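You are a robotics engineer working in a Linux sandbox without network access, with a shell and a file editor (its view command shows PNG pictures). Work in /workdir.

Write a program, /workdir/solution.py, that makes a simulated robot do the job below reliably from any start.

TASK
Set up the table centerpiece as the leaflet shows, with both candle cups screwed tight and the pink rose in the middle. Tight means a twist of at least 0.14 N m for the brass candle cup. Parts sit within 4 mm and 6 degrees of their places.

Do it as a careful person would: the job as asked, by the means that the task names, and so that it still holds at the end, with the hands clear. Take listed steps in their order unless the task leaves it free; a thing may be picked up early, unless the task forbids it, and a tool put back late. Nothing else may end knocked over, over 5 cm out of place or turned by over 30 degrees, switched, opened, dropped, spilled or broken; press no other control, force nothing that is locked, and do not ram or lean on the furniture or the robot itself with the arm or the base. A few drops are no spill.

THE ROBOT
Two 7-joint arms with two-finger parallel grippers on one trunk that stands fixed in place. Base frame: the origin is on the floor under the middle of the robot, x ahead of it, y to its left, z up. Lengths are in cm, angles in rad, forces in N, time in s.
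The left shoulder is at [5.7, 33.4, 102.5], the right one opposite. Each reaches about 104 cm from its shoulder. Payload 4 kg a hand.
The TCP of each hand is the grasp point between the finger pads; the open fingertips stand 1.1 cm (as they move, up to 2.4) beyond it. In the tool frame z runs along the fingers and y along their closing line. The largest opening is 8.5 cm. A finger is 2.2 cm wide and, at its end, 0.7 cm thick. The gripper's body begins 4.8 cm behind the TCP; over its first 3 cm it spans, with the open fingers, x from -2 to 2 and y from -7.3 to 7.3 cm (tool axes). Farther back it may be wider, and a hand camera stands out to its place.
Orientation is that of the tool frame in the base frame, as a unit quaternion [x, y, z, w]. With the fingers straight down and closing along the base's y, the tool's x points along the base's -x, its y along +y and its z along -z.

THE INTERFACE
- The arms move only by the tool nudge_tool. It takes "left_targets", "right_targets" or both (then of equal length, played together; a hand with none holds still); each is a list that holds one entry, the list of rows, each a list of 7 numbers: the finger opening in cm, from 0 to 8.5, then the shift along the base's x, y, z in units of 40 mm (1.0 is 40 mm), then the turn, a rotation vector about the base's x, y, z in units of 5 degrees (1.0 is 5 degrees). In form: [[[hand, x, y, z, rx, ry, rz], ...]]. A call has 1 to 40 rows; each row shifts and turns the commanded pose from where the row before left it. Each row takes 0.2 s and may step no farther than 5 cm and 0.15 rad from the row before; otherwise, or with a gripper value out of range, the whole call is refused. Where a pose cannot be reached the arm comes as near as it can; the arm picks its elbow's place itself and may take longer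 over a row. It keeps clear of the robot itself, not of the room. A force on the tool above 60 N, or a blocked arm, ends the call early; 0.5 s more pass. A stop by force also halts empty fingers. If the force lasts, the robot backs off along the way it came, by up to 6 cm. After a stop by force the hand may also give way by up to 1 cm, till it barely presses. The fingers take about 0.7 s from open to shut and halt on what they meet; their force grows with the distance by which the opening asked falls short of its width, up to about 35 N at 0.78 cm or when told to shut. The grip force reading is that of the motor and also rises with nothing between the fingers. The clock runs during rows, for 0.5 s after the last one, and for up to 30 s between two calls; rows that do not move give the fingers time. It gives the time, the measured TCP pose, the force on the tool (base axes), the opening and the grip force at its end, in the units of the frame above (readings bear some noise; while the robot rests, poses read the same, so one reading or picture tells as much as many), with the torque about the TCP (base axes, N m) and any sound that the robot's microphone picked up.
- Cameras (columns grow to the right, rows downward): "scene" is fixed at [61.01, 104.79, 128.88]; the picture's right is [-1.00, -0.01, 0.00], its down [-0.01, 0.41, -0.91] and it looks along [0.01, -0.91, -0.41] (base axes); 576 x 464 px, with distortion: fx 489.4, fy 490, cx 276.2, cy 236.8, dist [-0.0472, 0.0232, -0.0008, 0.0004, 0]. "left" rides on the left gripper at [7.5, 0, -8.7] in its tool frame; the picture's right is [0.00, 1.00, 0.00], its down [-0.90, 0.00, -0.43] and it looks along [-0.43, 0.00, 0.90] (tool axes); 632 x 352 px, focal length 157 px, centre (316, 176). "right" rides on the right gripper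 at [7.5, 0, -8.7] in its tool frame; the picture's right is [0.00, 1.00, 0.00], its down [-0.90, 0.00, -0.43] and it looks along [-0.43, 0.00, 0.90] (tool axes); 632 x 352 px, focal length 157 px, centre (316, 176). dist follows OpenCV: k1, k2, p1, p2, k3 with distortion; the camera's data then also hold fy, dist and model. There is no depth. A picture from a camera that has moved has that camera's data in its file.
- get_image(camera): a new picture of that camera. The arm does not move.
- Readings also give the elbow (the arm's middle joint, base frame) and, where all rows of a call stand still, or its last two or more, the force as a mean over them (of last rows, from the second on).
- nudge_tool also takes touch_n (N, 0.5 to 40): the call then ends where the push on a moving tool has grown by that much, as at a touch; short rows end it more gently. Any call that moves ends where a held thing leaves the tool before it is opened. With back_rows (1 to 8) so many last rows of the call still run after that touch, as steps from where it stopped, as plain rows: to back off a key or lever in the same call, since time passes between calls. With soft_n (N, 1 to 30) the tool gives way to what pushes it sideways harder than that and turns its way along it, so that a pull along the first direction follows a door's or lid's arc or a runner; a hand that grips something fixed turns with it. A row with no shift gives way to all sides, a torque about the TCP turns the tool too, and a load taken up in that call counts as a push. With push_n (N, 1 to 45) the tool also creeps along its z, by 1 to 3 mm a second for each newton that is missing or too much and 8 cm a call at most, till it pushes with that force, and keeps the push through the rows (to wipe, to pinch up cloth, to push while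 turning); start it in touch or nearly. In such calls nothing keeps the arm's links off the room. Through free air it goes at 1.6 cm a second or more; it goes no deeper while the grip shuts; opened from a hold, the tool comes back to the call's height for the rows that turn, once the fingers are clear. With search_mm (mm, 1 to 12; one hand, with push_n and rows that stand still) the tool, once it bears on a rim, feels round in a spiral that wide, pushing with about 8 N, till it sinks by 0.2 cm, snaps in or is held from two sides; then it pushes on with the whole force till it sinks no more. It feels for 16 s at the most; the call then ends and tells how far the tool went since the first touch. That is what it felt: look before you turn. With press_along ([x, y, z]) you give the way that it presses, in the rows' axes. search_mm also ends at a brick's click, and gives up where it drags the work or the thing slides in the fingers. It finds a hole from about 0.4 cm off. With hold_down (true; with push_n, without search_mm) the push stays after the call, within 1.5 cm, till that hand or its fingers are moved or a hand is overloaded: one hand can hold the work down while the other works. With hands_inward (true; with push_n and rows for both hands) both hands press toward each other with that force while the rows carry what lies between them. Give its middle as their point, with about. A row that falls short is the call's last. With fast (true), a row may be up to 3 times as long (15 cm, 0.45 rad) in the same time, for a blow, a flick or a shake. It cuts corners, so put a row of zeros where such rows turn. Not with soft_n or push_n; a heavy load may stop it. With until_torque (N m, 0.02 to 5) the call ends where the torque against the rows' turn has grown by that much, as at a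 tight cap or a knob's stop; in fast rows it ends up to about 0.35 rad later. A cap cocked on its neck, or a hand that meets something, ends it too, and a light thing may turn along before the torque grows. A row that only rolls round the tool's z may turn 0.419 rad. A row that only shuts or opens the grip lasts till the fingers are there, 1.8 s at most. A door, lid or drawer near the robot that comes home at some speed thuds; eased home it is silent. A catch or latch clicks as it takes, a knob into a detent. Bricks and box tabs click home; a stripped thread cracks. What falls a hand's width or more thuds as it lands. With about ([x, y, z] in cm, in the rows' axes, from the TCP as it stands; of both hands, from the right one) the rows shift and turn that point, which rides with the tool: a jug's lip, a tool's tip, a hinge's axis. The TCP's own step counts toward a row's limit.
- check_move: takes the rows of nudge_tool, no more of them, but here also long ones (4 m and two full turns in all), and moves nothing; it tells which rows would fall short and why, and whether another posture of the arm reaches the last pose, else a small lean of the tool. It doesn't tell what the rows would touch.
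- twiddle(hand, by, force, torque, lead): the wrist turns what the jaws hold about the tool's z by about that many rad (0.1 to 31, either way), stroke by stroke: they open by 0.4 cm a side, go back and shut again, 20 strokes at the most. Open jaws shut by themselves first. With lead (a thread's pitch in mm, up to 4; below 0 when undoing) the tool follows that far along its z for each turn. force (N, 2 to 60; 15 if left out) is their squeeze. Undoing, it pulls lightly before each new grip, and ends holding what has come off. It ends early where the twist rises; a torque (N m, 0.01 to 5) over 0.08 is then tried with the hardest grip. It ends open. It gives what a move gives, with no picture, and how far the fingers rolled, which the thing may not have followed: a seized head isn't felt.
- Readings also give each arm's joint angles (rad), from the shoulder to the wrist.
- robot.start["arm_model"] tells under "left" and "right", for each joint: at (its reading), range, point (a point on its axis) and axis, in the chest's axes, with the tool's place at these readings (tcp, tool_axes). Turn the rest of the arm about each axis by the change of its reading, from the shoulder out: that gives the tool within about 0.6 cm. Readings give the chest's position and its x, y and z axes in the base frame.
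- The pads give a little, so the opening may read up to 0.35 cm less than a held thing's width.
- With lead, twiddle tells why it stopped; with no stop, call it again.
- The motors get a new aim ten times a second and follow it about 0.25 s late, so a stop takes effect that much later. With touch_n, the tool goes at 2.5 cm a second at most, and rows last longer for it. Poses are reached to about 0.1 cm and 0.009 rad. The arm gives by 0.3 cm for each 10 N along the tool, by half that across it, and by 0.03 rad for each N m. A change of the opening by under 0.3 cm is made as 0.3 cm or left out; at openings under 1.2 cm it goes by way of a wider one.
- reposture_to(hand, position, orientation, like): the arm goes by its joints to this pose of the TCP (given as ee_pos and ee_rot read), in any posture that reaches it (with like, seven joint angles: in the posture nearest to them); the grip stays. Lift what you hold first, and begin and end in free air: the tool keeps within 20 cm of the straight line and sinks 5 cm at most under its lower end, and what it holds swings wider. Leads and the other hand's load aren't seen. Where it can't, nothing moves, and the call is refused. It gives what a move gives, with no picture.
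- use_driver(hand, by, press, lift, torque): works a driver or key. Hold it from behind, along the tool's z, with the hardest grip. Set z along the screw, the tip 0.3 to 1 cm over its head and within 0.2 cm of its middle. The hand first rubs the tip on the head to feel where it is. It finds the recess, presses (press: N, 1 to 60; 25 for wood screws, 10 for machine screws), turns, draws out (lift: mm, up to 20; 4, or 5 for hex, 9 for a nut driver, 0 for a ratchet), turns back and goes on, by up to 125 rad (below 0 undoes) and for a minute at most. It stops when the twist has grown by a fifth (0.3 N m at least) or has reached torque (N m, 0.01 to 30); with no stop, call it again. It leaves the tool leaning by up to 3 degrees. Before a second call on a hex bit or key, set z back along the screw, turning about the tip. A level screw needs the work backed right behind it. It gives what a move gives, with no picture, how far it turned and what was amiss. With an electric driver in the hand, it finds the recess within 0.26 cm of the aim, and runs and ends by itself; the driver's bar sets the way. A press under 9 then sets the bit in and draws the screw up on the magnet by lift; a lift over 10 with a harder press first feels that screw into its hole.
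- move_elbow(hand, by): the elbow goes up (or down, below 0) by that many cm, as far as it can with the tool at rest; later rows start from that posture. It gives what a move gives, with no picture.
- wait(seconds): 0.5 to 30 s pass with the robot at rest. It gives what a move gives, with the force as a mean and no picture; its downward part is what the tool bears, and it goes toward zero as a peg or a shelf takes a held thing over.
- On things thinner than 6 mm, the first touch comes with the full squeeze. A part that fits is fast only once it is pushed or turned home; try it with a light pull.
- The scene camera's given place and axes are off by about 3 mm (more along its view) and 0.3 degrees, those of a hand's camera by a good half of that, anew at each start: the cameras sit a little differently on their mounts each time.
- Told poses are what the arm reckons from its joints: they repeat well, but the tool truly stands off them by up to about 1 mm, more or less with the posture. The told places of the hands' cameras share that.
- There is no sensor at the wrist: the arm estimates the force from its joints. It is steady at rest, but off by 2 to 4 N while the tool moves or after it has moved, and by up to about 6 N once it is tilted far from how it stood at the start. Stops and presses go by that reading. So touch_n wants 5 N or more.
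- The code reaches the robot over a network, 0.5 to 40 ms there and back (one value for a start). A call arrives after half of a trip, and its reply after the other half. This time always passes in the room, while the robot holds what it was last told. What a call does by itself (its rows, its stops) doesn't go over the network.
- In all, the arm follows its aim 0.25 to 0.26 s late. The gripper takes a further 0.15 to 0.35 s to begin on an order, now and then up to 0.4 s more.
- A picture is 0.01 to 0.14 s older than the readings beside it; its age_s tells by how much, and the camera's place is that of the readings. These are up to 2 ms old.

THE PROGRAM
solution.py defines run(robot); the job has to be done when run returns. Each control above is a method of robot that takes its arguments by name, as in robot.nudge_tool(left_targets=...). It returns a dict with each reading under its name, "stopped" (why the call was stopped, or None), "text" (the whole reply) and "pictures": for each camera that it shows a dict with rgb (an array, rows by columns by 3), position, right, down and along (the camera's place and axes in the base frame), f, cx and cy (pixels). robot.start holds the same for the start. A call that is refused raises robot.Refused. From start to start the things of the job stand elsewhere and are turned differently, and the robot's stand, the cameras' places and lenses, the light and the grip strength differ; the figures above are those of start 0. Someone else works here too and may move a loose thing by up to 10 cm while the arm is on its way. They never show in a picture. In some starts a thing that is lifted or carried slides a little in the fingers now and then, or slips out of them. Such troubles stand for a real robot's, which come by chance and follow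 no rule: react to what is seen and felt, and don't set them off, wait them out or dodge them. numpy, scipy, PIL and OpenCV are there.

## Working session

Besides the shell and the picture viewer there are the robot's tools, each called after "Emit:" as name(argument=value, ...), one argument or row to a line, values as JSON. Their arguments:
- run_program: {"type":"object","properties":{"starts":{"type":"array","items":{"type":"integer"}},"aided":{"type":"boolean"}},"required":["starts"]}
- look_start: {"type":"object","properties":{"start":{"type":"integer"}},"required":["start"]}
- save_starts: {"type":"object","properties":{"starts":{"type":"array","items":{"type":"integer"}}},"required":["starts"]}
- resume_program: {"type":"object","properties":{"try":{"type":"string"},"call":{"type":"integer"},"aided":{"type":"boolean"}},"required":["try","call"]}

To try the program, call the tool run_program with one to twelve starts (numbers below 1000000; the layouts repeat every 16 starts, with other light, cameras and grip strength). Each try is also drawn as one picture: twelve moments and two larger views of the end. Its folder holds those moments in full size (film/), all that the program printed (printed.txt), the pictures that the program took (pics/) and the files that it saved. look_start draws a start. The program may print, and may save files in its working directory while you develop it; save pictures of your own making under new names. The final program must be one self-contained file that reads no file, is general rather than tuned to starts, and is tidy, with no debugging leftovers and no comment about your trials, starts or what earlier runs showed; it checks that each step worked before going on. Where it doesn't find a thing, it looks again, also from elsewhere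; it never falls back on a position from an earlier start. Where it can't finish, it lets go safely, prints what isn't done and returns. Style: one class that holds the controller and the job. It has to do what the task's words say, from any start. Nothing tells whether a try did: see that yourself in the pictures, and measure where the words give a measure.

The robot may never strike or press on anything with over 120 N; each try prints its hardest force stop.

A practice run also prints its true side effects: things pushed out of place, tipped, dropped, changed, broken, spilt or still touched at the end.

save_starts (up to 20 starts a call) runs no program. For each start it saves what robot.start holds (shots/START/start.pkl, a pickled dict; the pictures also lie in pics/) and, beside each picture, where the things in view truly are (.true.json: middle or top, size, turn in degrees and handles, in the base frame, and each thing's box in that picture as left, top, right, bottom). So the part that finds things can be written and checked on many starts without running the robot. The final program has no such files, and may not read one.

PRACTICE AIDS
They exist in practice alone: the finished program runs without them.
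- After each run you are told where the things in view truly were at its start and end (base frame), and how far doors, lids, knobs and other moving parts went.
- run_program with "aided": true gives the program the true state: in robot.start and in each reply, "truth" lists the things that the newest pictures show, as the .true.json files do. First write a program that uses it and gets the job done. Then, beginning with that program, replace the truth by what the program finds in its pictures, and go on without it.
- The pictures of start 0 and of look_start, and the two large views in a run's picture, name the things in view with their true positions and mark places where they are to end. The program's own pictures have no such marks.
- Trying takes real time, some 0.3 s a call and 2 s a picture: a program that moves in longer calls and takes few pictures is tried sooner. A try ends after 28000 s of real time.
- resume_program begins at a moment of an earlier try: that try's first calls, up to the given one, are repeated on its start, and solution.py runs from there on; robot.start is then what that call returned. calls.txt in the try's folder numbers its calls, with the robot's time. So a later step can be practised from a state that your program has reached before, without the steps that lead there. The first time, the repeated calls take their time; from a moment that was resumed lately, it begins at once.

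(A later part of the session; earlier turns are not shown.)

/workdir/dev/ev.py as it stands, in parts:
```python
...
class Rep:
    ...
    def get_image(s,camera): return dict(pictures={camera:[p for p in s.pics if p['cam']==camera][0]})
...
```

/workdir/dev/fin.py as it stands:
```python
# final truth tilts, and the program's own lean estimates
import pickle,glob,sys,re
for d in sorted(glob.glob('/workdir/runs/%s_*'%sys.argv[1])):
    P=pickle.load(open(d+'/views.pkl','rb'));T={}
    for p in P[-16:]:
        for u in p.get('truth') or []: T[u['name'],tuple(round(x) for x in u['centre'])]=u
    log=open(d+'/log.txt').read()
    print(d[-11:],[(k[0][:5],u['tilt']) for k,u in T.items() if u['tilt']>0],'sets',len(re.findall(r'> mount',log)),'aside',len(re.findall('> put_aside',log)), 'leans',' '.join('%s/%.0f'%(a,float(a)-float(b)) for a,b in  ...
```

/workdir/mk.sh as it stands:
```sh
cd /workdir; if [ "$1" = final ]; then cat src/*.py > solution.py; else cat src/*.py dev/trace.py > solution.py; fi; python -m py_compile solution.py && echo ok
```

Emit:
run_program(
  starts=[330,331,332,333,334,335,336,337,338,339,340,341],
)

```text
start 330: the program ran to its end; ended at 1164 s after 738 calls; force stops 0; side effects: none; picture: runs/074_start330/film.png
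truly, at the start (base frame, cm): centerpiece base middle [64.3, 12.0, 76.2], turned -135.0 degrees; glass tube vase middle [74.3, 49.4, 78.4], turned 178.0 degrees; white silk rose middle [29.5, 1.0, 74.8], turned 137.0 degrees; glass tube vase middle [83.7, 12.4, 78.4], turned -154.0 degrees; pink silk rose middle [60.9, -8.5, 75.2], turned -5.0 degrees; glass tube vase middle [96.9, 31.0, 78.4], turned 165.0 degrees; white silk rose middle [47.6, -1.2, 82.8], turned 103.0 degrees; red taper candle middle [90.5, 24.7, 82.7], turned -135.0 degrees; red taper candle middle [51.6, -14.1, 82.7], turned -135.0 degrees; brass candle cup middle [64.4, 39.5, 75.8], turned 135.0 degrees; brass candle cup middle [40.1, 12.9, 75.8], turned -159.0 degrees; rose holder middle [44.2, -6.7, 75.8], turned -135.0 degrees
truly, at the end (base frame, cm): centerpiece base middle [64.4, 12.1, 76.2], turned -135.0 degrees; glass tube vase middle [59.5, 7.2, 79.6], turned 140.0 degrees; white silk rose middle [69.7, 17.5, 84.6], turned 87.0 degrees; glass tube vase middle [64.4, 12.2, 79.6], turned -159.0 degrees; pink silk rose middle [64.8, 11.8, 84.6], turned 80.0 degrees; glass tube vase middle [69.3, 17.1, 79.6], turned 171.0 degrees; white silk rose middle [59.6, 6.7, 84.6], turned 111.0 degrees; red taper candle middle [53.4, 1.2, 86.6], turned 174.0 degrees; red taper candle middle [75.4, 23.0, 86.6], turned -90.0 degrees; brass candle cup middle [53.5, 1.2, 79.5], turned 48.0 degrees; brass candle cup middle [75.4, 23.1, 79.5], turned 114.0 degrees; rose holder middle [44.2, -6.7, 75.8], turned -135.0 degrees
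The centerpiece is set up.

start 331: the program ran to its end; ended at 976 s after 574 calls; force stops 0; side effects: none; picture: runs/074_start331/film.png
truly, at the start (base frame, cm): centerpiece base middle [65.6, 7.4, 76.2], turned -135.0 degrees; glass tube vase middle [72.4, 29.8, 78.4], turned -71.0 degrees; white silk rose middle [28.7, 8.5, 75.2], turned 133.0 degrees; glass tube vase middle [60.2, 32.9, 78.4], turned -22.0 degrees; pink silk rose middle [70.2, -1.3, 75.2], turned -54.0 degrees; glass tube vase middle [53.4, 29.3, 78.4], turned 117.0 degrees; white silk rose middle [42.8, -4.8, 83.4], turned -54.0 degrees; red taper candle middle [90.2, 21.9, 82.7], turned -135.0 degrees; red taper candle middle [52.7, -14.6, 82.7], turned -135.0 degrees; brass candle cup middle [94.2, 37.9, 75.8], turned -66.0 degrees; brass candle cup middle [46.9, 10.0, 75.8], turned 62.0 degrees; rose holder middle [45.2, -7.2, 75.8], turned -135.0 degrees
truly, at the end (base frame, cm): centerpiece base middle [65.4, 7.4, 76.2], turned -136.0 degrees; glass tube vase middle [65.4, 7.4, 79.6], turned -98.0 degrees; white silk rose middle [60.9, 2.4, 84.6], turned 49.0 degrees; glass tube vase middle [60.4, 2.6, 79.6], turned -50.0 degrees; pink silk rose middle [65.9, 7.5, 84.6], turned 99.0 degrees; glass tube vase middle [70.5, 12.3, 79.6], turned 102.0 degrees; white silk rose middle [70.8, 11.9, 84.6], turned -9.0 degrees; red taper candle middle [54.3, -3.4, 86.6], turned -175.0 degrees; red taper candle middle [76.5, 18.3, 86.6], turned -46.0 degrees; brass candle cup middle [76.5, 18.2, 79.5], turned -35.0 degrees; brass candle cup middle [54.3, -3.4, 79.5], turned 59.0 degrees; rose holder middle [45.3, -7.2, 75.8], turned -135.0 degrees
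The centerpiece is set up.

start 332: the program ran to its end; ended at 912 s after 560 calls; force stops 0; side effects: none; picture: runs/074_start332/film.png
truly, at the start (base frame, cm): centerpiece base middle [64.3, 4.9, 76.2], turned -135.0 degrees; glass tube vase middle [86.1, 7.6, 78.4], turned -30.0 degrees; white silk rose middle [36.6, -6.3, 83.4], turned -135.0 degrees; glass tube vase middle [62.6, 22.8, 78.4], turned -35.0 degrees; pink silk rose middle [45.8, -26.5, 74.6], turned 78.0 degrees; glass tube vase middle [70.2, -1.2, 78.4], turned -152.0 degrees; white silk rose middle [41.6, -11.3, 83.4], turned -55.0 degrees; red taper candle middle [90.5, 17.7, 82.7], turned -135.0 degrees; red taper candle middle [51.6, -21.2, 82.7], turned -135.0 degrees; brass candle cup middle [47.4, 17.2, 75.8], turned -98.0 degrees; brass candle cup middle [43.6, 7.7, 75.8], turned 33.0 degrees; rose holder middle [44.2, -13.8, 75.8], turned -135.0 degrees
truly, at the end (base frame, cm): centerpiece base middle [64.3, 5.0, 76.2], turned -135.0 degrees; glass tube vase middle [69.3, 9.9, 79.6], turned -33.0 degrees; white silk rose middle [59.6, -0.5, 84.6], turned -77.0 degrees; glass tube vase middle [64.3, 4.9, 79.6], turned -50.0 degrees; pink silk rose middle [64.8, 5.0, 84.6], turned 92.0 degrees; glass tube vase middle [59.4, 0.0, 79.6], turned -143.0 degrees; white silk rose middle [69.5, 9.4, 84.6], turned 15.0 degrees; red taper candle middle [53.4, -5.9, 86.6], turned -174.0 degrees; red taper candle middle [75.2, 15.9, 86.6], turned -66.0 degrees; brass candle cup middle [53.4, -6.0, 79.5], turned -87.0 degrees; brass candle cup middle [75.3, 16.0, 79.5], turned 54.0 degrees; rose holder middle [44.2, -13.8, 75.8], turned -135.0 degrees
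The centerpiece is set up.

start 333: the program ran to its end; ended at 1827 s after 1136 calls; force stops 0; side effects: none; picture: runs/074_start333/film.png
truly, at the start (base frame, cm): centerpiece base middle [66.2, 10.1, 76.2], turned -132.0 degrees; glass tube vase middle [97.4, 23.2, 78.4], turned 130.0 degrees; white silk rose middle [32.4, 1.8, 75.1], turned 149.0 degrees; glass tube vase middle [73.9, 32.2, 78.4], turned -10.0 degrees; pink silk rose middle [52.6, -21.7, 74.9], turned 102.0 degrees; glass tube vase middle [74.5, 1.7, 78.4], turned -136.0 degrees; white silk rose middle [43.5, -3.8, 83.4], turned -55.0 degrees; red taper candle middle [91.5, 31.6, 82.7], turned -127.0 degrees; red taper candle middle [53.6, -13.6, 82.7], turned -134.0 degrees; brass candle cup middle [58.9, 22.0, 75.8], turned 3.0 degrees; brass candle cup middle [45.4, 15.7, 75.8], turned -70.0 degrees; rose holder middle [46.1, -6.3, 75.8], turned -134.0 degrees
truly, at the end (base frame, cm): centerpiece base middle [65.4, 10.5, 76.2], turned -137.0 degrees; glass tube vase middle [70.5, 15.4, 79.6], turned 114.0 degrees; white silk rose middle [60.8, 5.6, 84.6], turned 46.0 degrees; glass tube vase middle [60.3, 5.7, 79.6], turned -38.0 degrees; pink silk rose middle [65.9, 10.7, 84.6], turned 73.0 degrees; glass tube vase middle [65.4, 10.5, 79.6], turned -128.0 degrees; white silk rose middle [70.9, 15.1, 84.6], turned -12.0 degrees; red taper candle middle [54.1, -0.1, 86.6], turned 168.0 degrees; red taper candle middle [76.6, 21.2, 86.6], turned -56.0 degrees; brass candle cup middle [76.6, 21.2, 79.5], turned 59.0 degrees; brass candle cup middle [54.1, -0.1, 79.5], turned -74.0 degrees; rose holder middle [46.1, -6.2, 75.8], turned -135.0 degrees
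Setback: the base is no longer where it was.
Setback: no rose can be brought to its place.
The centerpiece is set up.

start 334: the program ran to its end; ended at 1165 s after 734 calls; force stops 0; side effects: none; picture: runs/074_start334/film.png
truly, at the start (base frame, cm): centerpiece base middle [67.9, 8.5, 76.2], turned -135.0 degrees; glass tube vase middle [68.7, 31.3, 78.4], turned 37.0 degrees; white silk rose middle [39.0, 6.1, 75.2], turned -80.0 degrees; glass tube vase middle [86.6, 23.4, 78.4], turned 87.0 degrees; pink silk rose middle [60.8, -9.9, 75.2], turned 64.0 degrees; glass tube vase middle [85.9, 7.4, 78.4], turned -155.0 degrees; white silk rose middle [46.2, -9.4, 83.4], turned -60.0 degrees; red taper candle middle [97.2, 17.6, 82.7], turned -143.0 degrees; red taper candle middle [55.3, -20.1, 82.7], turned -140.0 degrees; brass candle cup middle [72.9, 41.8, 75.8], turned -137.0 degrees; brass candle cup middle [55.0, 17.7, 75.8], turned 25.0 degrees; rose holder middle [48.5, -12.1, 75.8], turned -140.0 degrees
truly, at the end (base frame, cm): centerpiece base middle [67.8, 8.5, 76.2], turned -135.0 degrees; glass tube vase middle [62.9, 3.5, 79.6], turned 10.0 degrees; white silk rose middle [63.1, 3.0, 84.6], turned 40.0 degrees; glass tube vase middle [67.8, 8.4, 79.6], turned 72.0 degrees; pink silk rose middle [68.2, 8.1, 84.6], turned 26.0 degrees; glass tube vase middle [72.8, 13.4, 79.6], turned -158.0 degrees; white silk rose middle [73.3, 13.5, 84.6], turned -1.0 degrees; red taper candle middle [56.8, -2.5, 86.6], turned 178.0 degrees; red taper candle middle [78.8, 19.4, 86.6], turned -59.0 degrees; brass candle cup middle [56.9, -2.5, 79.5], turned 160.0 degrees; brass candle cup middle [78.8, 19.4, 79.5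], turned 72.0 degrees; rose holder middle [48.5, -12.1, 75.8], turned -140.0 degrees
The centerpiece is set up.

start 335: the program ran to its end; ended at 942 s after 570 calls; force stops 0; side effects: none; picture: runs/074_start335/film.png
truly, at the start (base frame, cm): centerpiece base middle [67.9, 8.5, 76.2], turned -135.0 degrees; glass tube vase middle [84.1, 43.0, 78.4], turned 122.0 degrees; white silk rose middle [32.6, -8.4, 74.0], turned -177.0 degrees; glass tube vase middle [79.8, 10.3, 78.4], turned -11.0 degrees; pink silk rose middle [50.1, -12.8, 83.4], turned -95.0 degrees; glass tube vase middle [59.8, 22.5, 78.4], turned -153.0 degrees; white silk rose middle [45.1, -7.8, 83.4], turned -55.0 degrees; red taper candle middle [94.0, 21.2, 82.7], turned -135.0 degrees; red taper candle middle [55.2, -17.7, 82.7], turned -135.0 degrees; brass candle cup middle [63.7, 16.1, 75.8], turned 129.0 degrees; brass candle cup middle [40.0, 9.0, 75.8], turned -85.0 degrees; rose holder middle [47.7, -10.3, 75.8], turned -135.0 degrees
truly, at the end (base frame, cm): centerpiece base middle [67.9, 8.5, 76.2], turned -135.0 degrees; glass tube vase middle [67.9, 8.5, 79.6], turned 80.0 degrees; white silk rose middle [73.4, 13.5, 84.6], turned 115.0 degrees; glass tube vase middle [72.9, 13.4, 79.6], turned -14.0 degrees; pink silk rose middle [68.2, 8.1, 84.6], turned -73.0 degrees; glass tube vase middle [63.0, 3.5, 79.6], turned -170.0 degrees; white silk rose middle [63.2, 3.0, 84.6], turned -20.0 degrees; red taper candle middle [56.9, -2.5, 86.6], turned -129.0 degrees; red taper candle middle [78.8, 19.5, 86.6], turned -162.0 degrees; brass candle cup middle [78.8, 19.5, 79.5], turned -171.0 degrees; brass candle cup middle [56.9, -2.5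, 79.5], turned 126.0 degrees; rose holder middle [47.7, -10.2, 75.8], turned -135.0 degrees
The centerpiece is set up.

start 336: the program ran to its end; ended at 881 s after 542 calls; force stops 0; side effects: none; picture: runs/074_start336/film.png
truly, at the start (base frame, cm): centerpiece base middle [69.8, 19.5, 76.2], turned -136.0 degrees; glass tube vase middle [78.2, 41.9, 78.4], turned -158.0 degrees; white silk rose middle [39.0, 12.1, 75.2], turned 118.0 degrees; glass tube vase middle [88.4, 17.8, 78.4], turned -162.0 degrees; pink silk rose middle [66.5, -6.1, 75.2], turned -159.0 degrees; glass tube vase middle [91.6, 48.4, 78.4], turned 101.0 degrees; white silk rose middle [48.7, 1.1, 83.4], turned -57.0 degrees; red taper candle middle [97.6, 31.8, 82.7], turned -135.0 degrees; red taper candle middle [58.4, -9.1, 82.7], turned -137.0 degrees; brass candle cup middle [66.5, 33.9, 75.8], turned 83.0 degrees; brass candle cup middle [57.6, 21.6, 75.8], turned -134.0 degrees; rose holder middle [51.2, -1.5, 75.8], turned -137.0 degrees
truly, at the end (base frame, cm): centerpiece base middle [69.8, 19.5, 76.2], turned -137.0 degrees; glass tube vase middle [64.7, 14.8, 79.6], turned 174.0 degrees; white silk rose middle [65.2, 14.6, 84.6], turned 75.0 degrees; glass tube vase middle [69.8, 19.5, 79.6], turned -166.0 degrees; pink silk rose middle [70.2, 19.1, 84.6], turned 21.0 degrees; glass tube vase middle [74.9, 24.3, 79.6], turned 84.0 degrees; white silk rose middle [75.4, 24.4, 84.6], turned -122.0 degrees; red taper candle middle [58.4, 9.0, 86.6], turned -176.0 degrees; red taper candle middle [81.1, 30.0, 86.6], turned -46.0 degrees; brass candle cup middle [81.2, 30.1, 79.5], turned 113.0 degrees; brass candle cup middle [58.5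, 9.0, 79.5], turned -162.0 degrees; rose holder middle [51.2, -1.5, 75.8], turned -137.0 degrees
The centerpiece is set up.

start 337: the program ran to its end; ended at 1113 s after 693 calls; force stops 0; side effects: none; picture: runs/074_start337/film.png
truly, at the start (base frame, cm): centerpiece base middle [67.3, 8.5, 76.2], turned -135.0 degrees; glass tube vase middle [67.2, 31.7, 78.4], turned -79.0 degrees; white silk rose middle [39.7, 6.3, 75.2], turned -66.0 degrees; glass tube vase middle [101.8, 25.2, 78.4], turned 49.0 degrees; pink silk rose middle [69.6, -6.2, 75.8], turned -21.0 degrees; glass tube vase middle [79.7, 6.9, 78.4], turned 57.0 degrees; white silk rose middle [48.1, -11.8, 83.4], turned -60.0 degrees; red taper candle middle [96.7, 18.2, 82.7], turned -137.0 degrees; red taper candle middle [57.1, -22.6, 82.7], turned -140.0 degrees; brass candle cup middle [72.5, -5.7, 75.8], turned 46.0 degrees; brass candle cup middle [60.6, 15.6, 75.8], turned -152.0 degrees; rose holder middle [50.4, -14.5, 75.8], turned -140.0 degrees
truly, at the end (base frame, cm): centerpiece base middle [67.3, 8.7, 76.2], turned -136.0 degrees; glass tube vase middle [62.3, 3.9, 79.6], turned -106.0 degrees; white silk rose middle [62.6, 3.4, 84.6], turned 42.0 degrees; glass tube vase middle [72.2, 13.6, 79.6], turned 22.0 degrees; pink silk rose middle [67.7, 8.3, 84.6], turned 54.0 degrees; glass tube vase middle [67.3, 8.7, 79.6], turned 66.0 degrees; white silk rose middle [72.7, 13.3, 84.6], turned -17.0 degrees; red taper candle middle [56.2, -2.1, 86.6], turned -129.0 degrees; red taper candle middle [78.3, 19.6, 86.6], turned -60.0 degrees; brass candle cup middle [78.4, 19.6, 79.5], turned 116.0 degrees; brass candle cup middle [56.2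, -2.1, 79.5], turned 171.0 degrees; rose holder middle [50.4, -14.5, 75.8], turned -140.0 degrees
Setback: the rose is no longer where it was.
The centerpiece is set up.

start 338: the program ran to its end; ended at 1197 s after 719 calls; force stops 0; side effects: none; picture: runs/074_start338/film.png
truly, at the start (base frame, cm): centerpiece base middle [65.4, 21.2, 76.2], turned -132.0 degrees; glass tube vase middle [94.8, 46.4, 78.4], turned -92.0 degrees; white silk rose middle [40.2, 21.2, 75.0], turned 55.0 degrees; glass tube vase middle [60.1, 42.7, 78.4], turned -85.0 degrees; pink silk rose middle [44.0, -2.0, 75.2], turned -129.0 degrees; glass tube vase middle [68.8, 47.4, 78.4], turned -121.0 degrees; white silk rose middle [60.5, 5.5, 77.1], turned 79.0 degrees; red taper candle middle [92.6, 32.0, 82.7], turned -139.0 degrees; red taper candle middle [55.2, -3.5, 82.7], turned -135.0 degrees; brass candle cup middle [79.0, 20.0, 75.8], turned 74.0 degrees; brass candle cup middle [65.2, 38.6, 75.8], turned -157.0 degrees; rose holder middle [47.7, 3.9, 75.8], turned -135.0 degrees
truly, at the end (base frame, cm): centerpiece base middle [65.1, 21.4, 76.2], turned -133.0 degrees; glass tube vase middle [69.9, 26.6, 79.6], turned -92.0 degrees; white silk rose middle [70.2, 26.1, 84.6], turned -126.0 degrees; glass tube vase middle [65.1, 21.4, 79.6], turned -114.0 degrees; pink silk rose middle [65.4, 20.9, 84.6], turned 24.0 degrees; glass tube vase middle [60.4, 16.2, 79.6], turned -146.0 degrees; white silk rose middle [60.5, 15.7, 84.6], turned -27.0 degrees; red taper candle middle [54.6, 10.0, 86.6], turned -174.0 degrees; red taper candle middle [75.6, 32.9, 86.6], turned -76.0 degrees; brass candle cup middle [54.6, 10.0, 79.5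], turned 63.0 degrees; brass candle cup middle [75.6, 32.8, 79.5], turned -178.0 degrees
Setback: the rose slipped out of the fingers.
Setback: the rose slipped out of the fingers.
The centerpiece is set up.

start 339: the program ran to its end; ended at 1048 s after 639 calls; force stops 0; side effects: none; picture: runs/074_start339/film.png
truly, at the start (base frame, cm): centerpiece base middle [65.7, 12.0, 76.2], turned -137.0 degrees; glass tube vase middle [72.6, 45.0, 78.4], turned 6.0 degrees; white silk rose middle [45.3, 4.2, 75.2], turned 13.0 degrees; glass tube vase middle [85.7, 41.0, 78.4], turned -75.0 degrees; pink silk rose middle [53.0, -20.9, 75.2], turned -117.0 degrees; glass tube vase middle [72.6, 33.8, 78.4], turned -113.0 degrees; white silk rose middle [64.5, -12.7, 75.2], turned 119.0 degrees; red taper candle middle [91.2, 22.3, 82.7], turned -135.0 degrees; red taper candle middle [51.6, -14.1, 82.7], turned -135.0 degrees; brass candle cup middle [77.8, 9.5, 75.8], turned 116.0 degrees; brass candle cup middle [48.3, 12.4, 75.8], turned -155.0 degrees; rose holder middle [44.2, -6.7, 75.8], turned -135.0 degrees
truly, at the end (base frame, cm): centerpiece base middle [65.8, 11.9, 76.2], turned -136.0 degrees; glass tube vase middle [65.7, 11.9, 79.6], turned -19.0 degrees; white silk rose middle [61.2, 6.9, 84.6], turned -109.0 degrees; glass tube vase middle [70.8, 16.7, 79.6], turned -90.0 degrees; pink silk rose middle [66.3, 12.0, 84.6], turned 84.0 degrees; glass tube vase middle [60.7, 7.0, 79.6], turned -141.0 degrees; white silk rose middle [71.2, 16.3, 84.6], turned -26.0 degrees; red taper candle middle [54.5, 1.2, 86.6], turned -163.0 degrees; red taper candle middle [77.0, 22.5, 86.6], turned -91.0 degrees; brass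 candle cup middle [77.0, 22.6, 79.5], turned -177.0 degrees; brass candle cup middle [54.5, 1.2, 79.5], turned -123.0 degrees; rose holder middle [44.2, -6.7, 75.8], turned -135.0 degrees
The centerpiece is set up.

start 340: the program ran to its end; ended at 888 s after 535 calls; force stops 0; side effects: none; picture: runs/074_start340/film.png
truly, at the start (base frame, cm): centerpiece base middle [64.3, 26.2, 76.2], turned -135.0 degrees; glass tube vase middle [80.8, 21.1, 78.4], turned -82.0 degrees; white silk rose middle [32.7, 24.6, 75.2], turned 127.0 degrees; glass tube vase middle [53.7, 38.5, 78.4], turned -114.0 degrees; pink silk rose middle [59.9, 6.9, 75.2], turned -99.0 degrees; glass tube vase middle [69.2, 49.9, 78.4], turned -129.0 degrees; white silk rose middle [42.8, 7.0, 83.4], turned -60.0 degrees; red taper candle middle [90.8, 40.2, 82.7], turned -134.0 degrees; red taper candle middle [52.0, -3.7, 82.7], turned -140.0 degrees; brass candle cup middle [96.3, 53.0, 75.8], turned 80.0 degrees; brass candle cup middle [47.6, 26.9, 75.8], turned -161.0 degrees; rose holder middle [45.2, 4.3, 75.8], turned -140.0 degrees
truly, at the end (base frame, cm): centerpiece base middle [64.3, 26.1, 76.2], turned -135.0 degrees; glass tube vase middle [69.3, 31.0, 79.6], turned -73.0 degrees; white silk rose middle [69.7, 30.7, 84.6], turned 29.0 degrees; glass tube vase middle [64.3, 26.1, 79.6], turned -130.0 degrees; pink silk rose middle [64.9, 26.0, 84.6], turned 126.0 degrees; glass tube vase middle [59.4, 21.2, 79.6], turned -156.0 degrees; white silk rose middle [59.7, 20.8, 84.6], turned -15.0 degrees; red taper candle middle [53.4, 15.2, 86.6], turned 174.0 degrees; red taper candle middle [75.3, 37.1, 86.6], turned -107.0 degrees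; brass candle cup middle [75.3, 37.1, 79.5], turned 124.0 degrees; brass candle cup middle [53.4, 15.2, 79.5], turned -164.0 degrees
The centerpiece is set up.

start 341: the program ran to its end; ended at 907 s after 547 calls; force stops 0; side effects: none; picture: runs/074_start341/film.png
truly, at the start (base frame, cm): centerpiece base middle [62.0, 24.6, 76.2], turned -135.0 degrees; glass tube vase middle [92.2, 41.7, 78.4], turned -106.0 degrees; white silk rose middle [34.2, 19.0, 75.2], turned -77.0 degrees; glass tube vase middle [52.4, 35.6, 78.4], turned 150.0 degrees; pink silk rose middle [54.8, 0.1, 75.2], turned 168.0 degrees; glass tube vase middle [78.6, 23.0, 78.4], turned 62.0 degrees; white silk rose middle [37.4, 5.6, 83.4], turned -45.0 degrees; red taper candle middle [90.0, 32.3, 82.7], turned -136.0 degrees; red taper candle middle [49.0, -2.5, 82.7], turned -125.0 degrees; brass candle cup middle [69.7, 13.5, 75.8], turned -66.0 degrees; brass candle cup middle [45.3, 28.3, 75.8], turned -114.0 degrees; rose holder middle [40.4, 3.6, 75.8], turned -125.0 degrees
truly, at the end (base frame, cm): centerpiece base middle [61.7, 24.4, 76.2], turned -135.0 degrees; glass tube vase middle [66.6, 29.3, 79.6], turned -156.0 degrees; white silk rose middle [66.5, 29.8, 84.6], turned 169.0 degrees; glass tube vase middle [61.6, 24.4, 79.6], turned 124.0 degrees; pink silk rose middle [61.9, 23.9, 84.6], turned 16.0 degrees; glass tube vase middle [56.7, 19.4, 79.6], turned 57.0 degrees; white silk rose middle [56.8, 18.9, 84.6], turned -11.0 degrees; red taper candle middle [50.7, 13.3, 86.6], turned 114.0 degrees; red taper candle middle [72.5, 35.4, 86.6], turned -164.0 degrees; brass candle cup middle [50.8, 13.3, 79.5], turned -68.0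 degrees; brass candle cup middle [72.6, 35.4, 79.5], turned -81.0 degrees
The centerpiece is set up.
```

View /workdir/runs/074_start333/film.png

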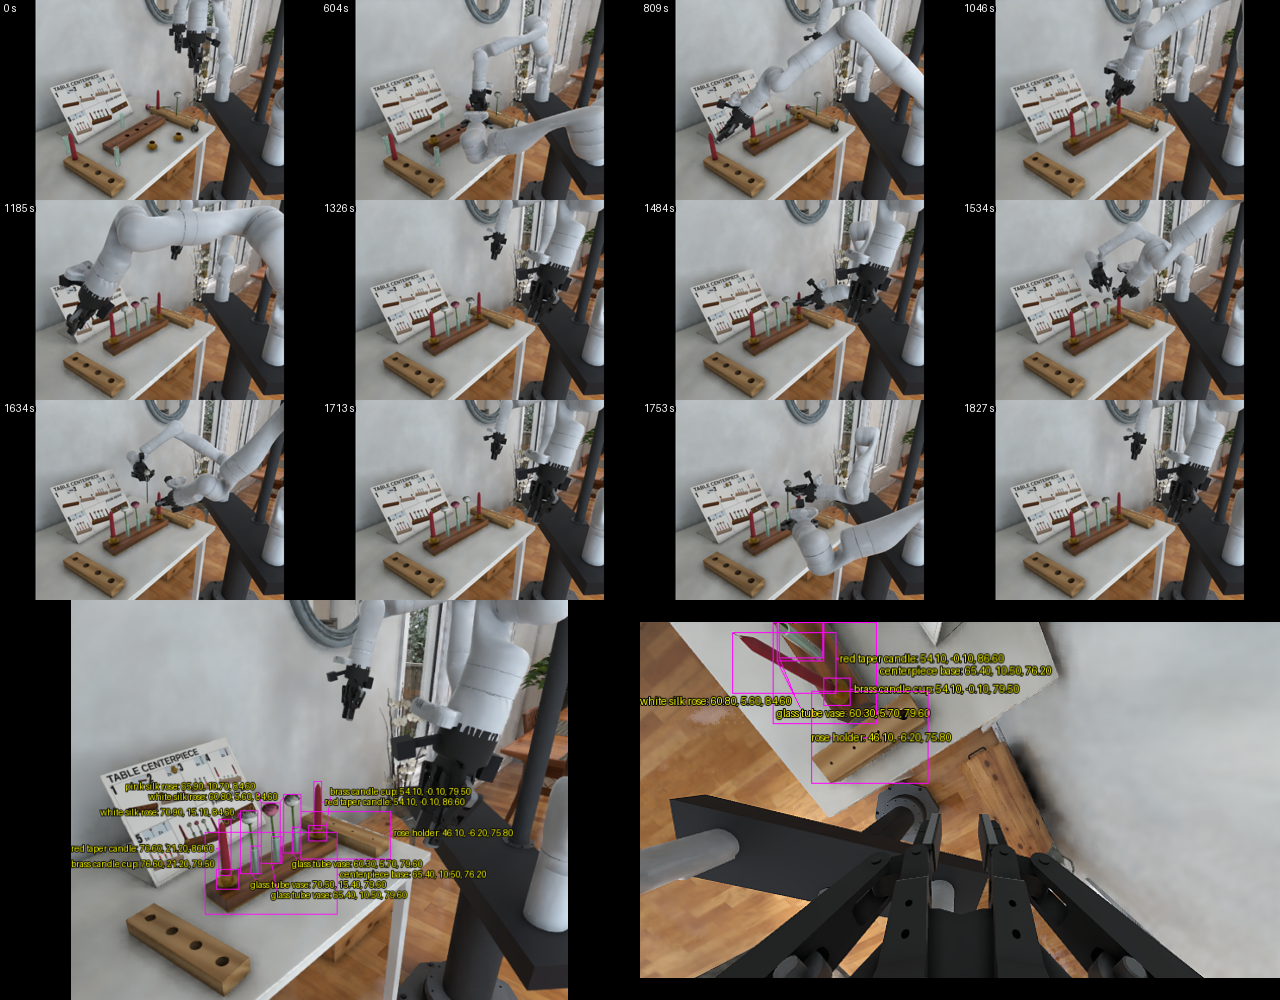

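```bash
cd /workdir; for s in 333 338; do echo $s; awk '$4=="wait"{if($1-p>12)printf "survey at call %d t=%s; ",$1,$2; p=$1}' runs/074_start$s/calls.txt; echo; done
```

```text
333
survey at call 215 t=426.7; survey at call 586 t=1019.1; survey at call 673 t=1144.0; survey at call 759 t=1276.1; survey at call 847 t=1407.8; survey at call 938 t=1544.8; survey at call 1019 t=1664.6; survey at call 1096 t=1778.5; 
338
survey at call 160 t=297.4; survey at call 501 t=881.2; survey at call 591 t=1021.5; survey at call 679 t=1150.5; 
```

```bash
cd /workdir; sh mk.sh
```

```text
ok
```

Emit:
run_program(
  starts=[333,323],
  aided=true,
)

```text
start 333: the program ran to its end; ended at 954 s after 561 calls; force stops 0; side effects: none; picture: runs/075_start333/film.png
truly, at the start (base frame, cm): centerpiece base middle [66.2, 10.1, 76.2], turned -132.0 degrees; glass tube vase middle [97.4, 23.2, 78.4], turned 130.0 degrees; white silk rose middle [32.4, 1.8, 75.1], turned 149.0 degrees; glass tube vase middle [73.9, 32.2, 78.4], turned -10.0 degrees; pink silk rose middle [52.6, -21.7, 74.9], turned 102.0 degrees; glass tube vase middle [74.5, 1.7, 78.4], turned -136.0 degrees; white silk rose middle [43.5, -3.8, 83.4], turned -55.0 degrees; red taper candle middle [91.5, 31.6, 82.7], turned -127.0 degrees; red taper candle middle [53.6, -13.6, 82.7], turned -134.0 degrees; brass candle cup middle [58.9, 22.0, 75.8], turned 3.0 degrees; brass candle cup middle [45.4, 15.7, 75.8], turned -70.0 degrees; rose holder middle [46.1, -6.3, 75.8], turned -134.0 degrees
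truly, at the end (base frame, cm): centerpiece base middle [66.2, 10.1, 76.2], turned -132.0 degrees; glass tube vase middle [70.9, 15.3, 79.6], turned 125.0 degrees; white silk rose middle [71.4, 15.4, 84.6], turned 70.0 degrees; glass tube vase middle [61.6, 4.9, 79.6], turned -33.0 degrees; pink silk rose middle [66.4, 10.6, 84.6], turned 149.0 degrees; glass tube vase middle [66.3, 10.1, 79.6], turned -132.0 degrees; white silk rose middle [62.1, 4.7, 84.6], turned 172.0 degrees; red taper candle middle [55.8, -1.4, 86.6], turned 172.0 degrees; red taper candle middle [76.6, 21.7, 86.6], turned -62.0 degrees; brass candle cup middle [76.6, 21.6, 79.5], turned 63.0 degrees; brass candle cup middle [55.8, -1.4, 79.5], turned -64.0 degrees; rose holder middle [46.1, -6.3, 75.8], turned -135.0 degrees
The centerpiece is set up.
t=954 calls=561

start 323: the program ran to its end; ended at 1212 s after 726 calls; force stops 0; side effects: none; picture: runs/075_start323/film.png
truly, at the start (base frame, cm): centerpiece base middle [65.7, 12.0, 76.2], turned -137.0 degrees; glass tube vase middle [72.6, 45.0, 78.4], turned 6.0 degrees; white silk rose middle [45.3, 4.2, 75.2], turned 13.0 degrees; glass tube vase middle [85.7, 41.0, 78.4], turned -75.0 degrees; pink silk rose middle [53.0, -20.9, 75.2], turned -117.0 degrees; glass tube vase middle [72.6, 33.8, 78.4], turned -113.0 degrees; white silk rose middle [64.5, -12.7, 75.2], turned 119.0 degrees; red taper candle middle [91.2, 22.3, 82.7], turned -135.0 degrees; red taper candle middle [51.6, -14.1, 82.7], turned -135.0 degrees; brass candle cup middle [77.8, 9.5, 75.8], turned 116.0 degrees; brass candle cup middle [48.3, 12.4, 75.8], turned -155.0 degrees; rose holder middle [44.2, -6.7, 75.8],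 turned -135.0 degrees
truly, at the end (base frame, cm): centerpiece base middle [65.7, 11.9, 76.2], turned -136.0 degrees; glass tube vase middle [65.8, 11.9, 79.6], turned -18.0 degrees; white silk rose middle [71.0, 16.3, 84.6], turned -168.0 degrees; glass tube vase middle [70.7, 16.8, 79.6], turned -90.0 degrees; pink silk rose middle [66.2, 11.6, 84.6], turned 72.0 degrees; glass tube vase middle [60.7, 7.1, 79.6], turned -138.0 degrees; white silk rose middle [61.1, 6.7, 84.6], turned 9.0 degrees; red taper candle middle [54.7, 1.2, 86.6], turned -163.0 degrees; red taper candle middle [76.9, 22.7, 86.6], turned -91.0 degrees; brass candle cup middle [76.9, 22.7, 79.5], turned 158.0 degrees; brass candle cup middle [54.6, 1.1, 79.5], turned -122.0 degrees; rose holder middle [44.2, -6.7, 75.8], turned -135.0 degrees
Setback: the fingers have lost their place on the cup.
The centerpiece is set up.
t=1212 calls=726
```

```bash
cd /workdir; cp dev/final_v4.py solution.py; python dev/fin.py 075; python dev/cupyaw.py 075; python dev/scr.py 075; sed -n 100,216p runs/074_start333/calls.txt | awk '{printf "%s:%s%s ",$1,$2,($4=="nudge_tool"?"":substr($4,1,1))}'
```

```text
75_start323 [('white', 4), ('pink ', 3), ('white', 4)] sets 11 aside 0 leans 4.6/5 3.5/4 4.2/4 4.0/4 3.5/4 5.0/5 2.0/3 2.5/3 4.1/4 3.8/4
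75_start333 [('white', 3), ('pink ', 2), ('white', 3)] sets 10 aside 0 leans 2.4/3 2.8/2 3.7/3 3.2/3 2.2/2 2.7/3
75_start323   +1 turns3.10 -0.05/r2 0./r2 0.59/r- || -180 turns326.3 -0.02/r- -0.01/r- 0.08/r3 || +179 turns3.06 -0.09/r2 -0.04/r2 0.44/r-
75_start333   +0 turns3.02 -0.06/r2 -0.04/r2 0.42/r- ||   +0 turns3.05 -0.16/r2 -0.13/r2 0.27/r-
075_start323 3.10 z-2/+2 o+0 xy8 d0.52 | ERR z-3/+0 o+0 xy2 d0.47 | 3.06 z-2/+2 o-0 xy4 d0.00
075_start333 3.02 z-5/+4 o+0 xy5 d0.52 | 3.05 z-10/+2 o+0 xy5 d0.52
100:188.6 101:190.4 102:195.1 103:196.4 104:201.0 105:202.8 106:207.3 107:209.2 108:213.9 109:215.8 110:220.5 111:222.1 112:226.6 113:228.3 114:232.9 115:234.4 116:235.2 117:236.1 118:236.9 119:237.8 120:239.1 121:240.7 122:241.6 123:241.6g 124:241.7g 125:241.8g 126:250.7 127:252.2 128:256.3 129:256.3g 130:256.4g 131:257.8 132:257.8g 133:257.9g 134:258.9 135:261.2 136:263.1 137:264.9 138:266.3 139:269.6 140:271.1 141:273.0r 142:274.9r 143:276.7r 144:278.6r 145:279.6 146:279.6g 147:279.7g 148:279.7g 149:282.1 150:283.4 151:283.5g 152:283.5g 153:283.6g 154:288.0 155:289.0 156:289.9 157:292.1 158:293.8 159:311.1 160:313.0 161:314.3 162:315.2 163:316.2 164:316.2g 165:316.3g 166:316.3g 167:321.2 168:322.1 169:323.2 170:325.7 171:327.4 172:344.0 173:345.7 174:346.8 175:347.8 176:348.9 177:348.9g 178:348.9g 179:349.0g 180:350.3 181:350.3g 182:350.4g 183:350.4g 184:355.0 185:355.9 186:356.9 187:359.2 188:360.9 189:378.1 190:379.4 191:380.7 192:381.7 193:381.7g 194:381.8g 195:381.8g 196:383.1 197:383.1g 198:383.2g 199:383.2g 200:388.4 201:389.4 202:390.5 203:392.6 204:394.1 205:411.3 206:412.8 207:413.9 208:414.9 209:415.8 210:415.8g 211:415.9g 212:416.0g 213:421.8 214:425.7 215:426.7w 216:426.7g 
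```

```bash
cd /workdir; cat > solution.py <<'E'
def run(robot):
    s = robot.start
    print({k: s[k] for k in s if k.endswith(("ee_pos", "ee_rot", "width", "ft_force")) or k == "stopped"})
    for camera in ("scene", "left", "right"):
        r = robot.get_image(camera=camera)
    for u in r["truth"]:
        if "cup" in u["name"] or "base" in u["name"]:
            print(u["name"], [round(float(x), 2) for x in u["centre"]], u["yaw"], u["tilt"])
E
echo
```

```text
(no output)
```

Emit:
resume_program(
  try="074_start333",
  call=158,
  aided=true,
)

```text
start 333: the program ran to its end; ended at 294 s after 3 calls; force stops 0; side effects: cp cup1 is still touched; picture: runs/076_start333/film.png
truly, at the start (base frame, cm): centerpiece base middle [66.2, 10.1, 76.2], turned -132.0 degrees; glass tube vase middle [97.4, 23.2, 78.4], turned 130.0 degrees; white silk rose middle [32.4, 1.8, 75.1], turned 149.0 degrees; glass tube vase middle [73.9, 32.2, 78.4], turned -10.0 degrees; pink silk rose middle [52.6, -21.7, 74.9], turned 102.0 degrees; glass tube vase middle [74.5, 1.7, 78.4], turned -136.0 degrees; white silk rose middle [43.5, -3.8, 83.4], turned -55.0 degrees; red taper candle middle [91.5, 31.6, 82.7], turned -127.0 degrees; red taper candle middle [53.6, -13.6, 82.7], turned -134.0 degrees; brass candle cup middle [58.9, 22.0, 75.8], turned 3.0 degrees; brass candle cup middle [45.4, 15.7, 75.8], turned -70.0 degrees; rose holder middle [46.1, -6.3, 75.8], turned -134.0 degrees
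truly, at the end (base frame, cm): centerpiece base middle [66.2, 10.1, 76.2], turned -132.0 degrees; glass tube vase middle [97.4, 23.2, 78.4], turned 130.0 degrees; white silk rose middle [32.4, 1.8, 75.1], turned 149.0 degrees; glass tube vase middle [73.9, 32.2, 78.4], turned -10.0 degrees; pink silk rose middle [52.6, -21.7, 74.9], turned 102.0 degrees; glass tube vase middle [74.5, 1.7, 78.4], turned -136.0 degrees; white silk rose middle [43.5, -3.8, 83.4], turned -55.0 degrees; red taper candle middle [91.5, 31.6, 82.7], turned -127.0 degrees; red taper candle middle [53.6, -13.6, 82.7], turned -134.0 degrees; brass candle cup middle [76.7, 21.5, 79.5], turned 63.0 degrees; brass candle cup middle [55.9, -1.3, 80.2], turned -70.0 degrees; rose holder middle [46.1, -6.3, 75.8], turned -134.0 degrees; centerpiece leaflet middle [89.8, -5.9, 87.3], turned -127.0 degrees; vase holder middle [83.1, 38.0, 75.8], turned -127.0 degrees
{'stopped': "stopped in row 5 (right hand): the force on the tool changed by as much as was asked; the commanded pose now lies on the row's line, as far along as the tool got", 'left_ee_pos': [53.69, 18.7, 87.87], 'left_ee_rot': [0.591, -0.532, 0.45, 0.405], 'left_ft_force': [1.7, -1.3, -1.6], 'left_width': 4.84, 'right_ee_pos': [55.84, -1.29, 82.29], 'right_ee_rot': [0.915, 0.404, -0.004, 0.0], 'right_ft_force': [0.9, -1.8, -3.2], 'right_width': 2.94}
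centerpiece base [66.2, 10.1, 76.2] -132.0 0
brass candle cup [76.7, 21.5, 79.5] 63.0 0
brass candle cup [55.9, -1.3, 80.2] -70.0 2
```

```bash
cd /workdir; cp dev/final_v4.py solution.py; python - <<'E'
import cv2,glob,numpy as np
fs=sorted(glob.glob('/workdir/runs/076_start333/pics/*.png'))[-3:]
ims=[cv2.imread(f) for f in fs];print(fs)
H=max(i.shape[0] for i in ims)
ims=[cv2.copyMakeBorder(i,0,H-i.shape[0],0,0,0) for i in ims]
cv2.imwrite('/tmp/v.png',np.hstack(ims))
E
sed -n '/> choose cup/,/> screw/p' runs/075_start333/log.txt | grep -v ' pic ' | tail -n 32 | cut -c1-220
```

```text
['/workdir/runs/076_start333/pics/191_scene.png', '/workdir/runs/076_start333/pics/192_left.png', '/workdir/runs/076_start333/pics/193_right.png']
 268.2 #131   < sight cup@[45.42 15.63 75.88] t0.0 ERR[ 0.02 -0.07  0.08] 0.0 sup0.93 cpu0.1
 269.8 #132   . r 4  [45.54 15.68 84.04] w4.84 F [ 2.  -2.7 -1.6] T [ 0.43  0.43 -0.18]  
 269.8 #132   > sight 
 269.8 #134   < sight cup@[45.42 15.6  75.88] t0.0 ERR[ 0.02 -0.1   0.08] 0.0 sup0.95 cpu0.2
 270.9 #135   . r 2  [45.44 15.59 82.6 ] w4.84 F [ 1.2 -1.7 -0.5] T [ 0.18  0.26 -0.23]  
 273.5 #136   . r 10 {'touch_n': 9} [45.4  15.55 77.98] w4.84 F [ 1.5 -1.4 -0.4] T [ 0.18  0.22 -0.12]  
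 275.3 #137   . r 2  [45.37 15.56 78.03] w2.94 F [ 3.3 -1.1 -1. ] T [ 0.24  0.53 -0.18]  
 277.0 #138   . r 6  [45.4  15.53 82.06] w2.94 F [ 1.9 -1.4 -4. ] T [ 0.25  0.21 -0.22]  
 278.4 #139   . r 4  [45.36 15.6  86.98] w2.94 F [ 2.8 -1.5 -1.3] T [ 0.21  0.53 -0.44]  
 278.4 #139  > route_for_held 
 278.4 #139  < route_for_held -15.5 c0.4 arc180 cpu0.9
 278.4 #139  > mount 
 281.7 #140   . r 9  [55.86 -1.52 88.94] w2.91 F [ 1.6  0.1 -4.5] T [-0.08  0.14 -0.09]  
 281.7 #140   > watch 
 283.6 #141    . l 4  [ 41.9   49.91 116.9 ] w4.87 F [ 1.4 -1.  -0.4] T [ 0.01  0.2  -0.08]  
 285.6 #142    . l reposture_to  [ 49.16  44.66 102.48] w4.87 F [ 1.2 -1.  -1. ] T [ 0.05 -0.04  0.26]  
 287.5 #143    . l reposture_to  [51.77 36.04 91.14] w4.87 F [ 0.1 -1.  -0.3] T [ 0.04 -0.07 -0.01]  
 289.4 #144    . l reposture_to  [52.43 26.3  86.16] w4.87 F [ 1.4 -1.2 -1.6] T [-0.18 -0.17 -0.01]  
 291.3 #145    . l reposture_to  [53.75 18.81 87.89] w4.87 F [ 2.1 -2.3 -2.4] T [-0.43 -0.32 -0.12]  
 292.1 #146    . l 1  [53.72 18.7  87.9 ] w4.87 F [ 2.1 -2.3 -2.1] T [-0.37 -0.29 -0.15]  
 292.1 #146   < watch True cpu0.6
 292.1 #146   > gauge 
 292.1 #149   < gauge False cup@[55.88 -1.42 86.85] t0.2 ERR[-0.02 -0.02  0.05] 0.2 sup0.77 h2.5 t0 | base@[66.23 10.13 76.23] t0.0 ERR[0.03 0.03 0.03] -0.1 sup0.91 cpu0.5
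 294.6 #150   . r 4 {'touch_n': 9} [55.74 -1.4  85.46] w2.91 F [ 2.8  0.2 -2.9] T [-0.08  0.4  -0.02]  
 295.9 #151   . r 4 {'touch_n': 9} [55.81 -1.37 83.54] w2.91 F [ 2.2 -1.3 -3.5] T [ 0.2   0.39 -0.1 ]  
 295.9 #151   > gauge 
 295.9 #154   < gauge False cup@[55.86 -1.31 81.49] t0.4 ERR[-0.04 -0.01  0.09] 0.4 sup0.77 h2.5 t0 | base@[66.23 10.13 76.23] t0.0 ERR[0.03 0.03 0.03] -0.1 sup0.89 cpu0.5
 300.2 #155   . r 19 {'touch_n': 9} [56.41 -1.99 82.53] w2.91 F [ 3.4 -0.7 -0.9] T [ 0.03  0.72 -0.05] stopped in row 16 (right hand): the force on the tool change 
 301.2 #156   . r 2  [56.35 -1.88 83.07] w2.91 F [ 2.7 -1.2 -1.8] T [ 0.11  0.41 -0.15]  
 302.1 #157   . r 2 {'touch_n': 9} [55.74 -1.43 82.95] w2.91 F [ 2.1 -0.9 -1.9] T [ 0.04  0.34 -0.09]  
 304.9 #158   . r 13 {'touch_n': 9} [55.72 -1.43 82.01] w2.91 F [ 1.  -1.1 -1.2] T [ 0.19  0.21 -0.03] stopped in row 12 (right hand): the force on the tool change 
 304.9 #158   > screw 
```

View /tmp/v.png

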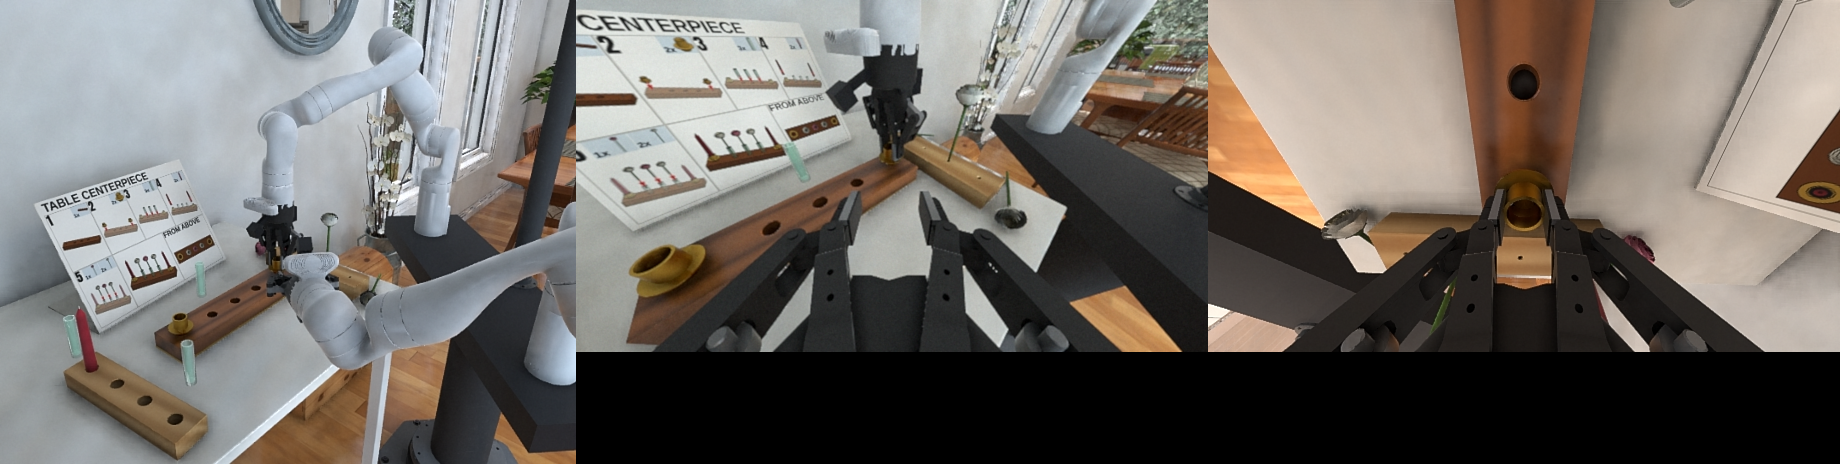

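```bash
cd /workdir; cat > solution.py <<'E'
def run(robot):
    s = robot.start
    print({k: s[k] for k in s if k.startswith("right") and k.endswith(("ee_pos", "ee_rot", "width", "ft_force")) or k == "stopped"})
    for camera in ("scene", "left", "right"):
        r = robot.get_image(camera=camera)
    for u in r["truth"]:
        if "cup" in u["name"] or "base" in u["name"]:
            print(u["name"], [round(float(x), 2) for x in u["centre"]], u["yaw"], u["tilt"])
E
echo
```

```text
(no output)
```

Emit:
resume_program(
  try="074_start333",
  call=154,
  aided=true,
)

```text
start 333: the program ran to its end; ended at 288 s after 3 calls; force stops 0; side effects: cp cup1 is still touched; picture: runs/077_start333/film.png
truly, at the start (base frame, cm): centerpiece base middle [66.2, 10.1, 76.2], turned -132.0 degrees; glass tube vase middle [97.4, 23.2, 78.4], turned 130.0 degrees; white silk rose middle [32.4, 1.8, 75.1], turned 149.0 degrees; glass tube vase middle [73.9, 32.2, 78.4], turned -10.0 degrees; pink silk rose middle [52.6, -21.7, 74.9], turned 102.0 degrees; glass tube vase middle [74.5, 1.7, 78.4], turned -136.0 degrees; white silk rose middle [43.5, -3.8, 83.4], turned -55.0 degrees; red taper candle middle [91.5, 31.6, 82.7], turned -127.0 degrees; red taper candle middle [53.6, -13.6, 82.7], turned -134.0 degrees; brass candle cup middle [58.9, 22.0, 75.8], turned 3.0 degrees; brass candle cup middle [45.4, 15.7, 75.8], turned -70.0 degrees; rose holder middle [46.1, -6.3, 75.8], turned -134.0 degrees
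truly, at the end (base frame, cm): centerpiece base middle [66.2, 10.1, 76.2], turned -133.0 degrees; glass tube vase middle [97.4, 23.2, 78.4], turned 130.0 degrees; white silk rose middle [32.4, 1.8, 75.1], turned 149.0 degrees; glass tube vase middle [73.9, 32.2, 78.4], turned -10.0 degrees; pink silk rose middle [52.6, -21.7, 74.9], turned 102.0 degrees; glass tube vase middle [74.5, 1.7, 78.4], turned -136.0 degrees; white silk rose middle [43.5, -3.8, 83.4], turned -55.0 degrees; red taper candle middle [91.5, 31.6, 82.7], turned -127.0 degrees; brass candle cup middle [76.7, 21.5, 79.5], turned 63.0 degrees; brass candle cup middle [56.4, -1.9, 80.3], turned -70.0 degrees; rose holder middle [46.1, -6.3, 75.8], turned -134.0 degrees; centerpiece leaflet middle [89.8, -5.9, 87.3], turned -127.0 degrees; vase holder middle [83.1, 38.0, 75.8], turned -127.0 degrees
{'stopped': "stopped in row 17 (right hand): the force on the tool changed by as much as was asked; the commanded pose now lies on the row's line, as far along as the tool got", 'right_ee_pos': [56.42, -1.89, 82.49], 'right_ee_rot': [0.915, 0.404, -0.002, 0.001], 'right_ft_force': [1.9, -0.2, -2.0], 'right_width': 2.94}
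centerpiece base [66.2, 10.1, 76.2] -133.0 0
brass candle cup [76.7, 21.5, 79.5] 63.0 0
brass candle cup [56.4, -1.9, 80.3] -70.0 0
```

Emit:
resume_program(
  try="074_start333",
  call=159,
  aided=true,
)

```text
start 333: the program ran to its end; ended at 311 s after 3 calls; force stops 0; side effects: cp cup1 is still touched; picture: runs/078_start333/film.png
truly, at the start (base frame, cm): centerpiece base middle [66.2, 10.1, 76.2], turned -132.0 degrees; glass tube vase middle [97.4, 23.2, 78.4], turned 130.0 degrees; white silk rose middle [32.4, 1.8, 75.1], turned 149.0 degrees; glass tube vase middle [73.9, 32.2, 78.4], turned -10.0 degrees; pink silk rose middle [52.6, -21.7, 74.9], turned 102.0 degrees; glass tube vase middle [74.5, 1.7, 78.4], turned -136.0 degrees; white silk rose middle [43.5, -3.8, 83.4], turned -55.0 degrees; red taper candle middle [91.5, 31.6, 82.7], turned -127.0 degrees; red taper candle middle [53.6, -13.6, 82.7], turned -134.0 degrees; brass candle cup middle [58.9, 22.0, 75.8], turned 3.0 degrees; brass candle cup middle [45.4, 15.7, 75.8], turned -70.0 degrees; rose holder middle [46.1, -6.3, 75.8], turned -134.0 degrees
truly, at the end (base frame, cm): centerpiece base middle [66.1, 10.0, 76.2], turned -133.0 degrees; glass tube vase middle [97.4, 23.2, 78.4], turned 130.0 degrees; white silk rose middle [32.4, 1.8, 75.1], turned 149.0 degrees; glass tube vase middle [73.9, 32.2, 78.4], turned -10.0 degrees; pink silk rose middle [52.6, -21.7, 74.9], turned 102.0 degrees; glass tube vase middle [74.5, 1.7, 78.4], turned -136.0 degrees; white silk rose middle [43.5, -3.8, 83.4], turned -55.0 degrees; red taper candle middle [91.5, 31.6, 82.7], turned -127.0 degrees; red taper candle middle [53.6, -13.6, 82.7],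 turned -134.0 degrees; brass candle cup middle [76.5, 21.4, 79.5], turned 63.0 degrees; brass candle cup middle [55.6, -1.4, 79.8], turned -69.0 degrees; rose holder middle [46.1, -6.3, 75.8], turned -134.0 degrees; centerpiece leaflet middle [89.8, -5.9, 87.3], turned -127.0 degrees; vase holder middle [83.1, 38.0, 75.8], turned -127.0 degrees
{'stopped': None, 'right_ee_pos': [55.55, -1.44, 81.91], 'right_ee_rot': [0.917, 0.398, 0.011, 0.0], 'right_ft_force': [12.2, -6.7, 4.5], 'right_width': 2.94}
centerpiece base [66.1, 10.0, 76.2] -133.0 0
brass candle cup [76.5, 21.4, 79.5] 63.0 0
brass candle cup [55.6, -1.4, 79.8] -69.0 0
```

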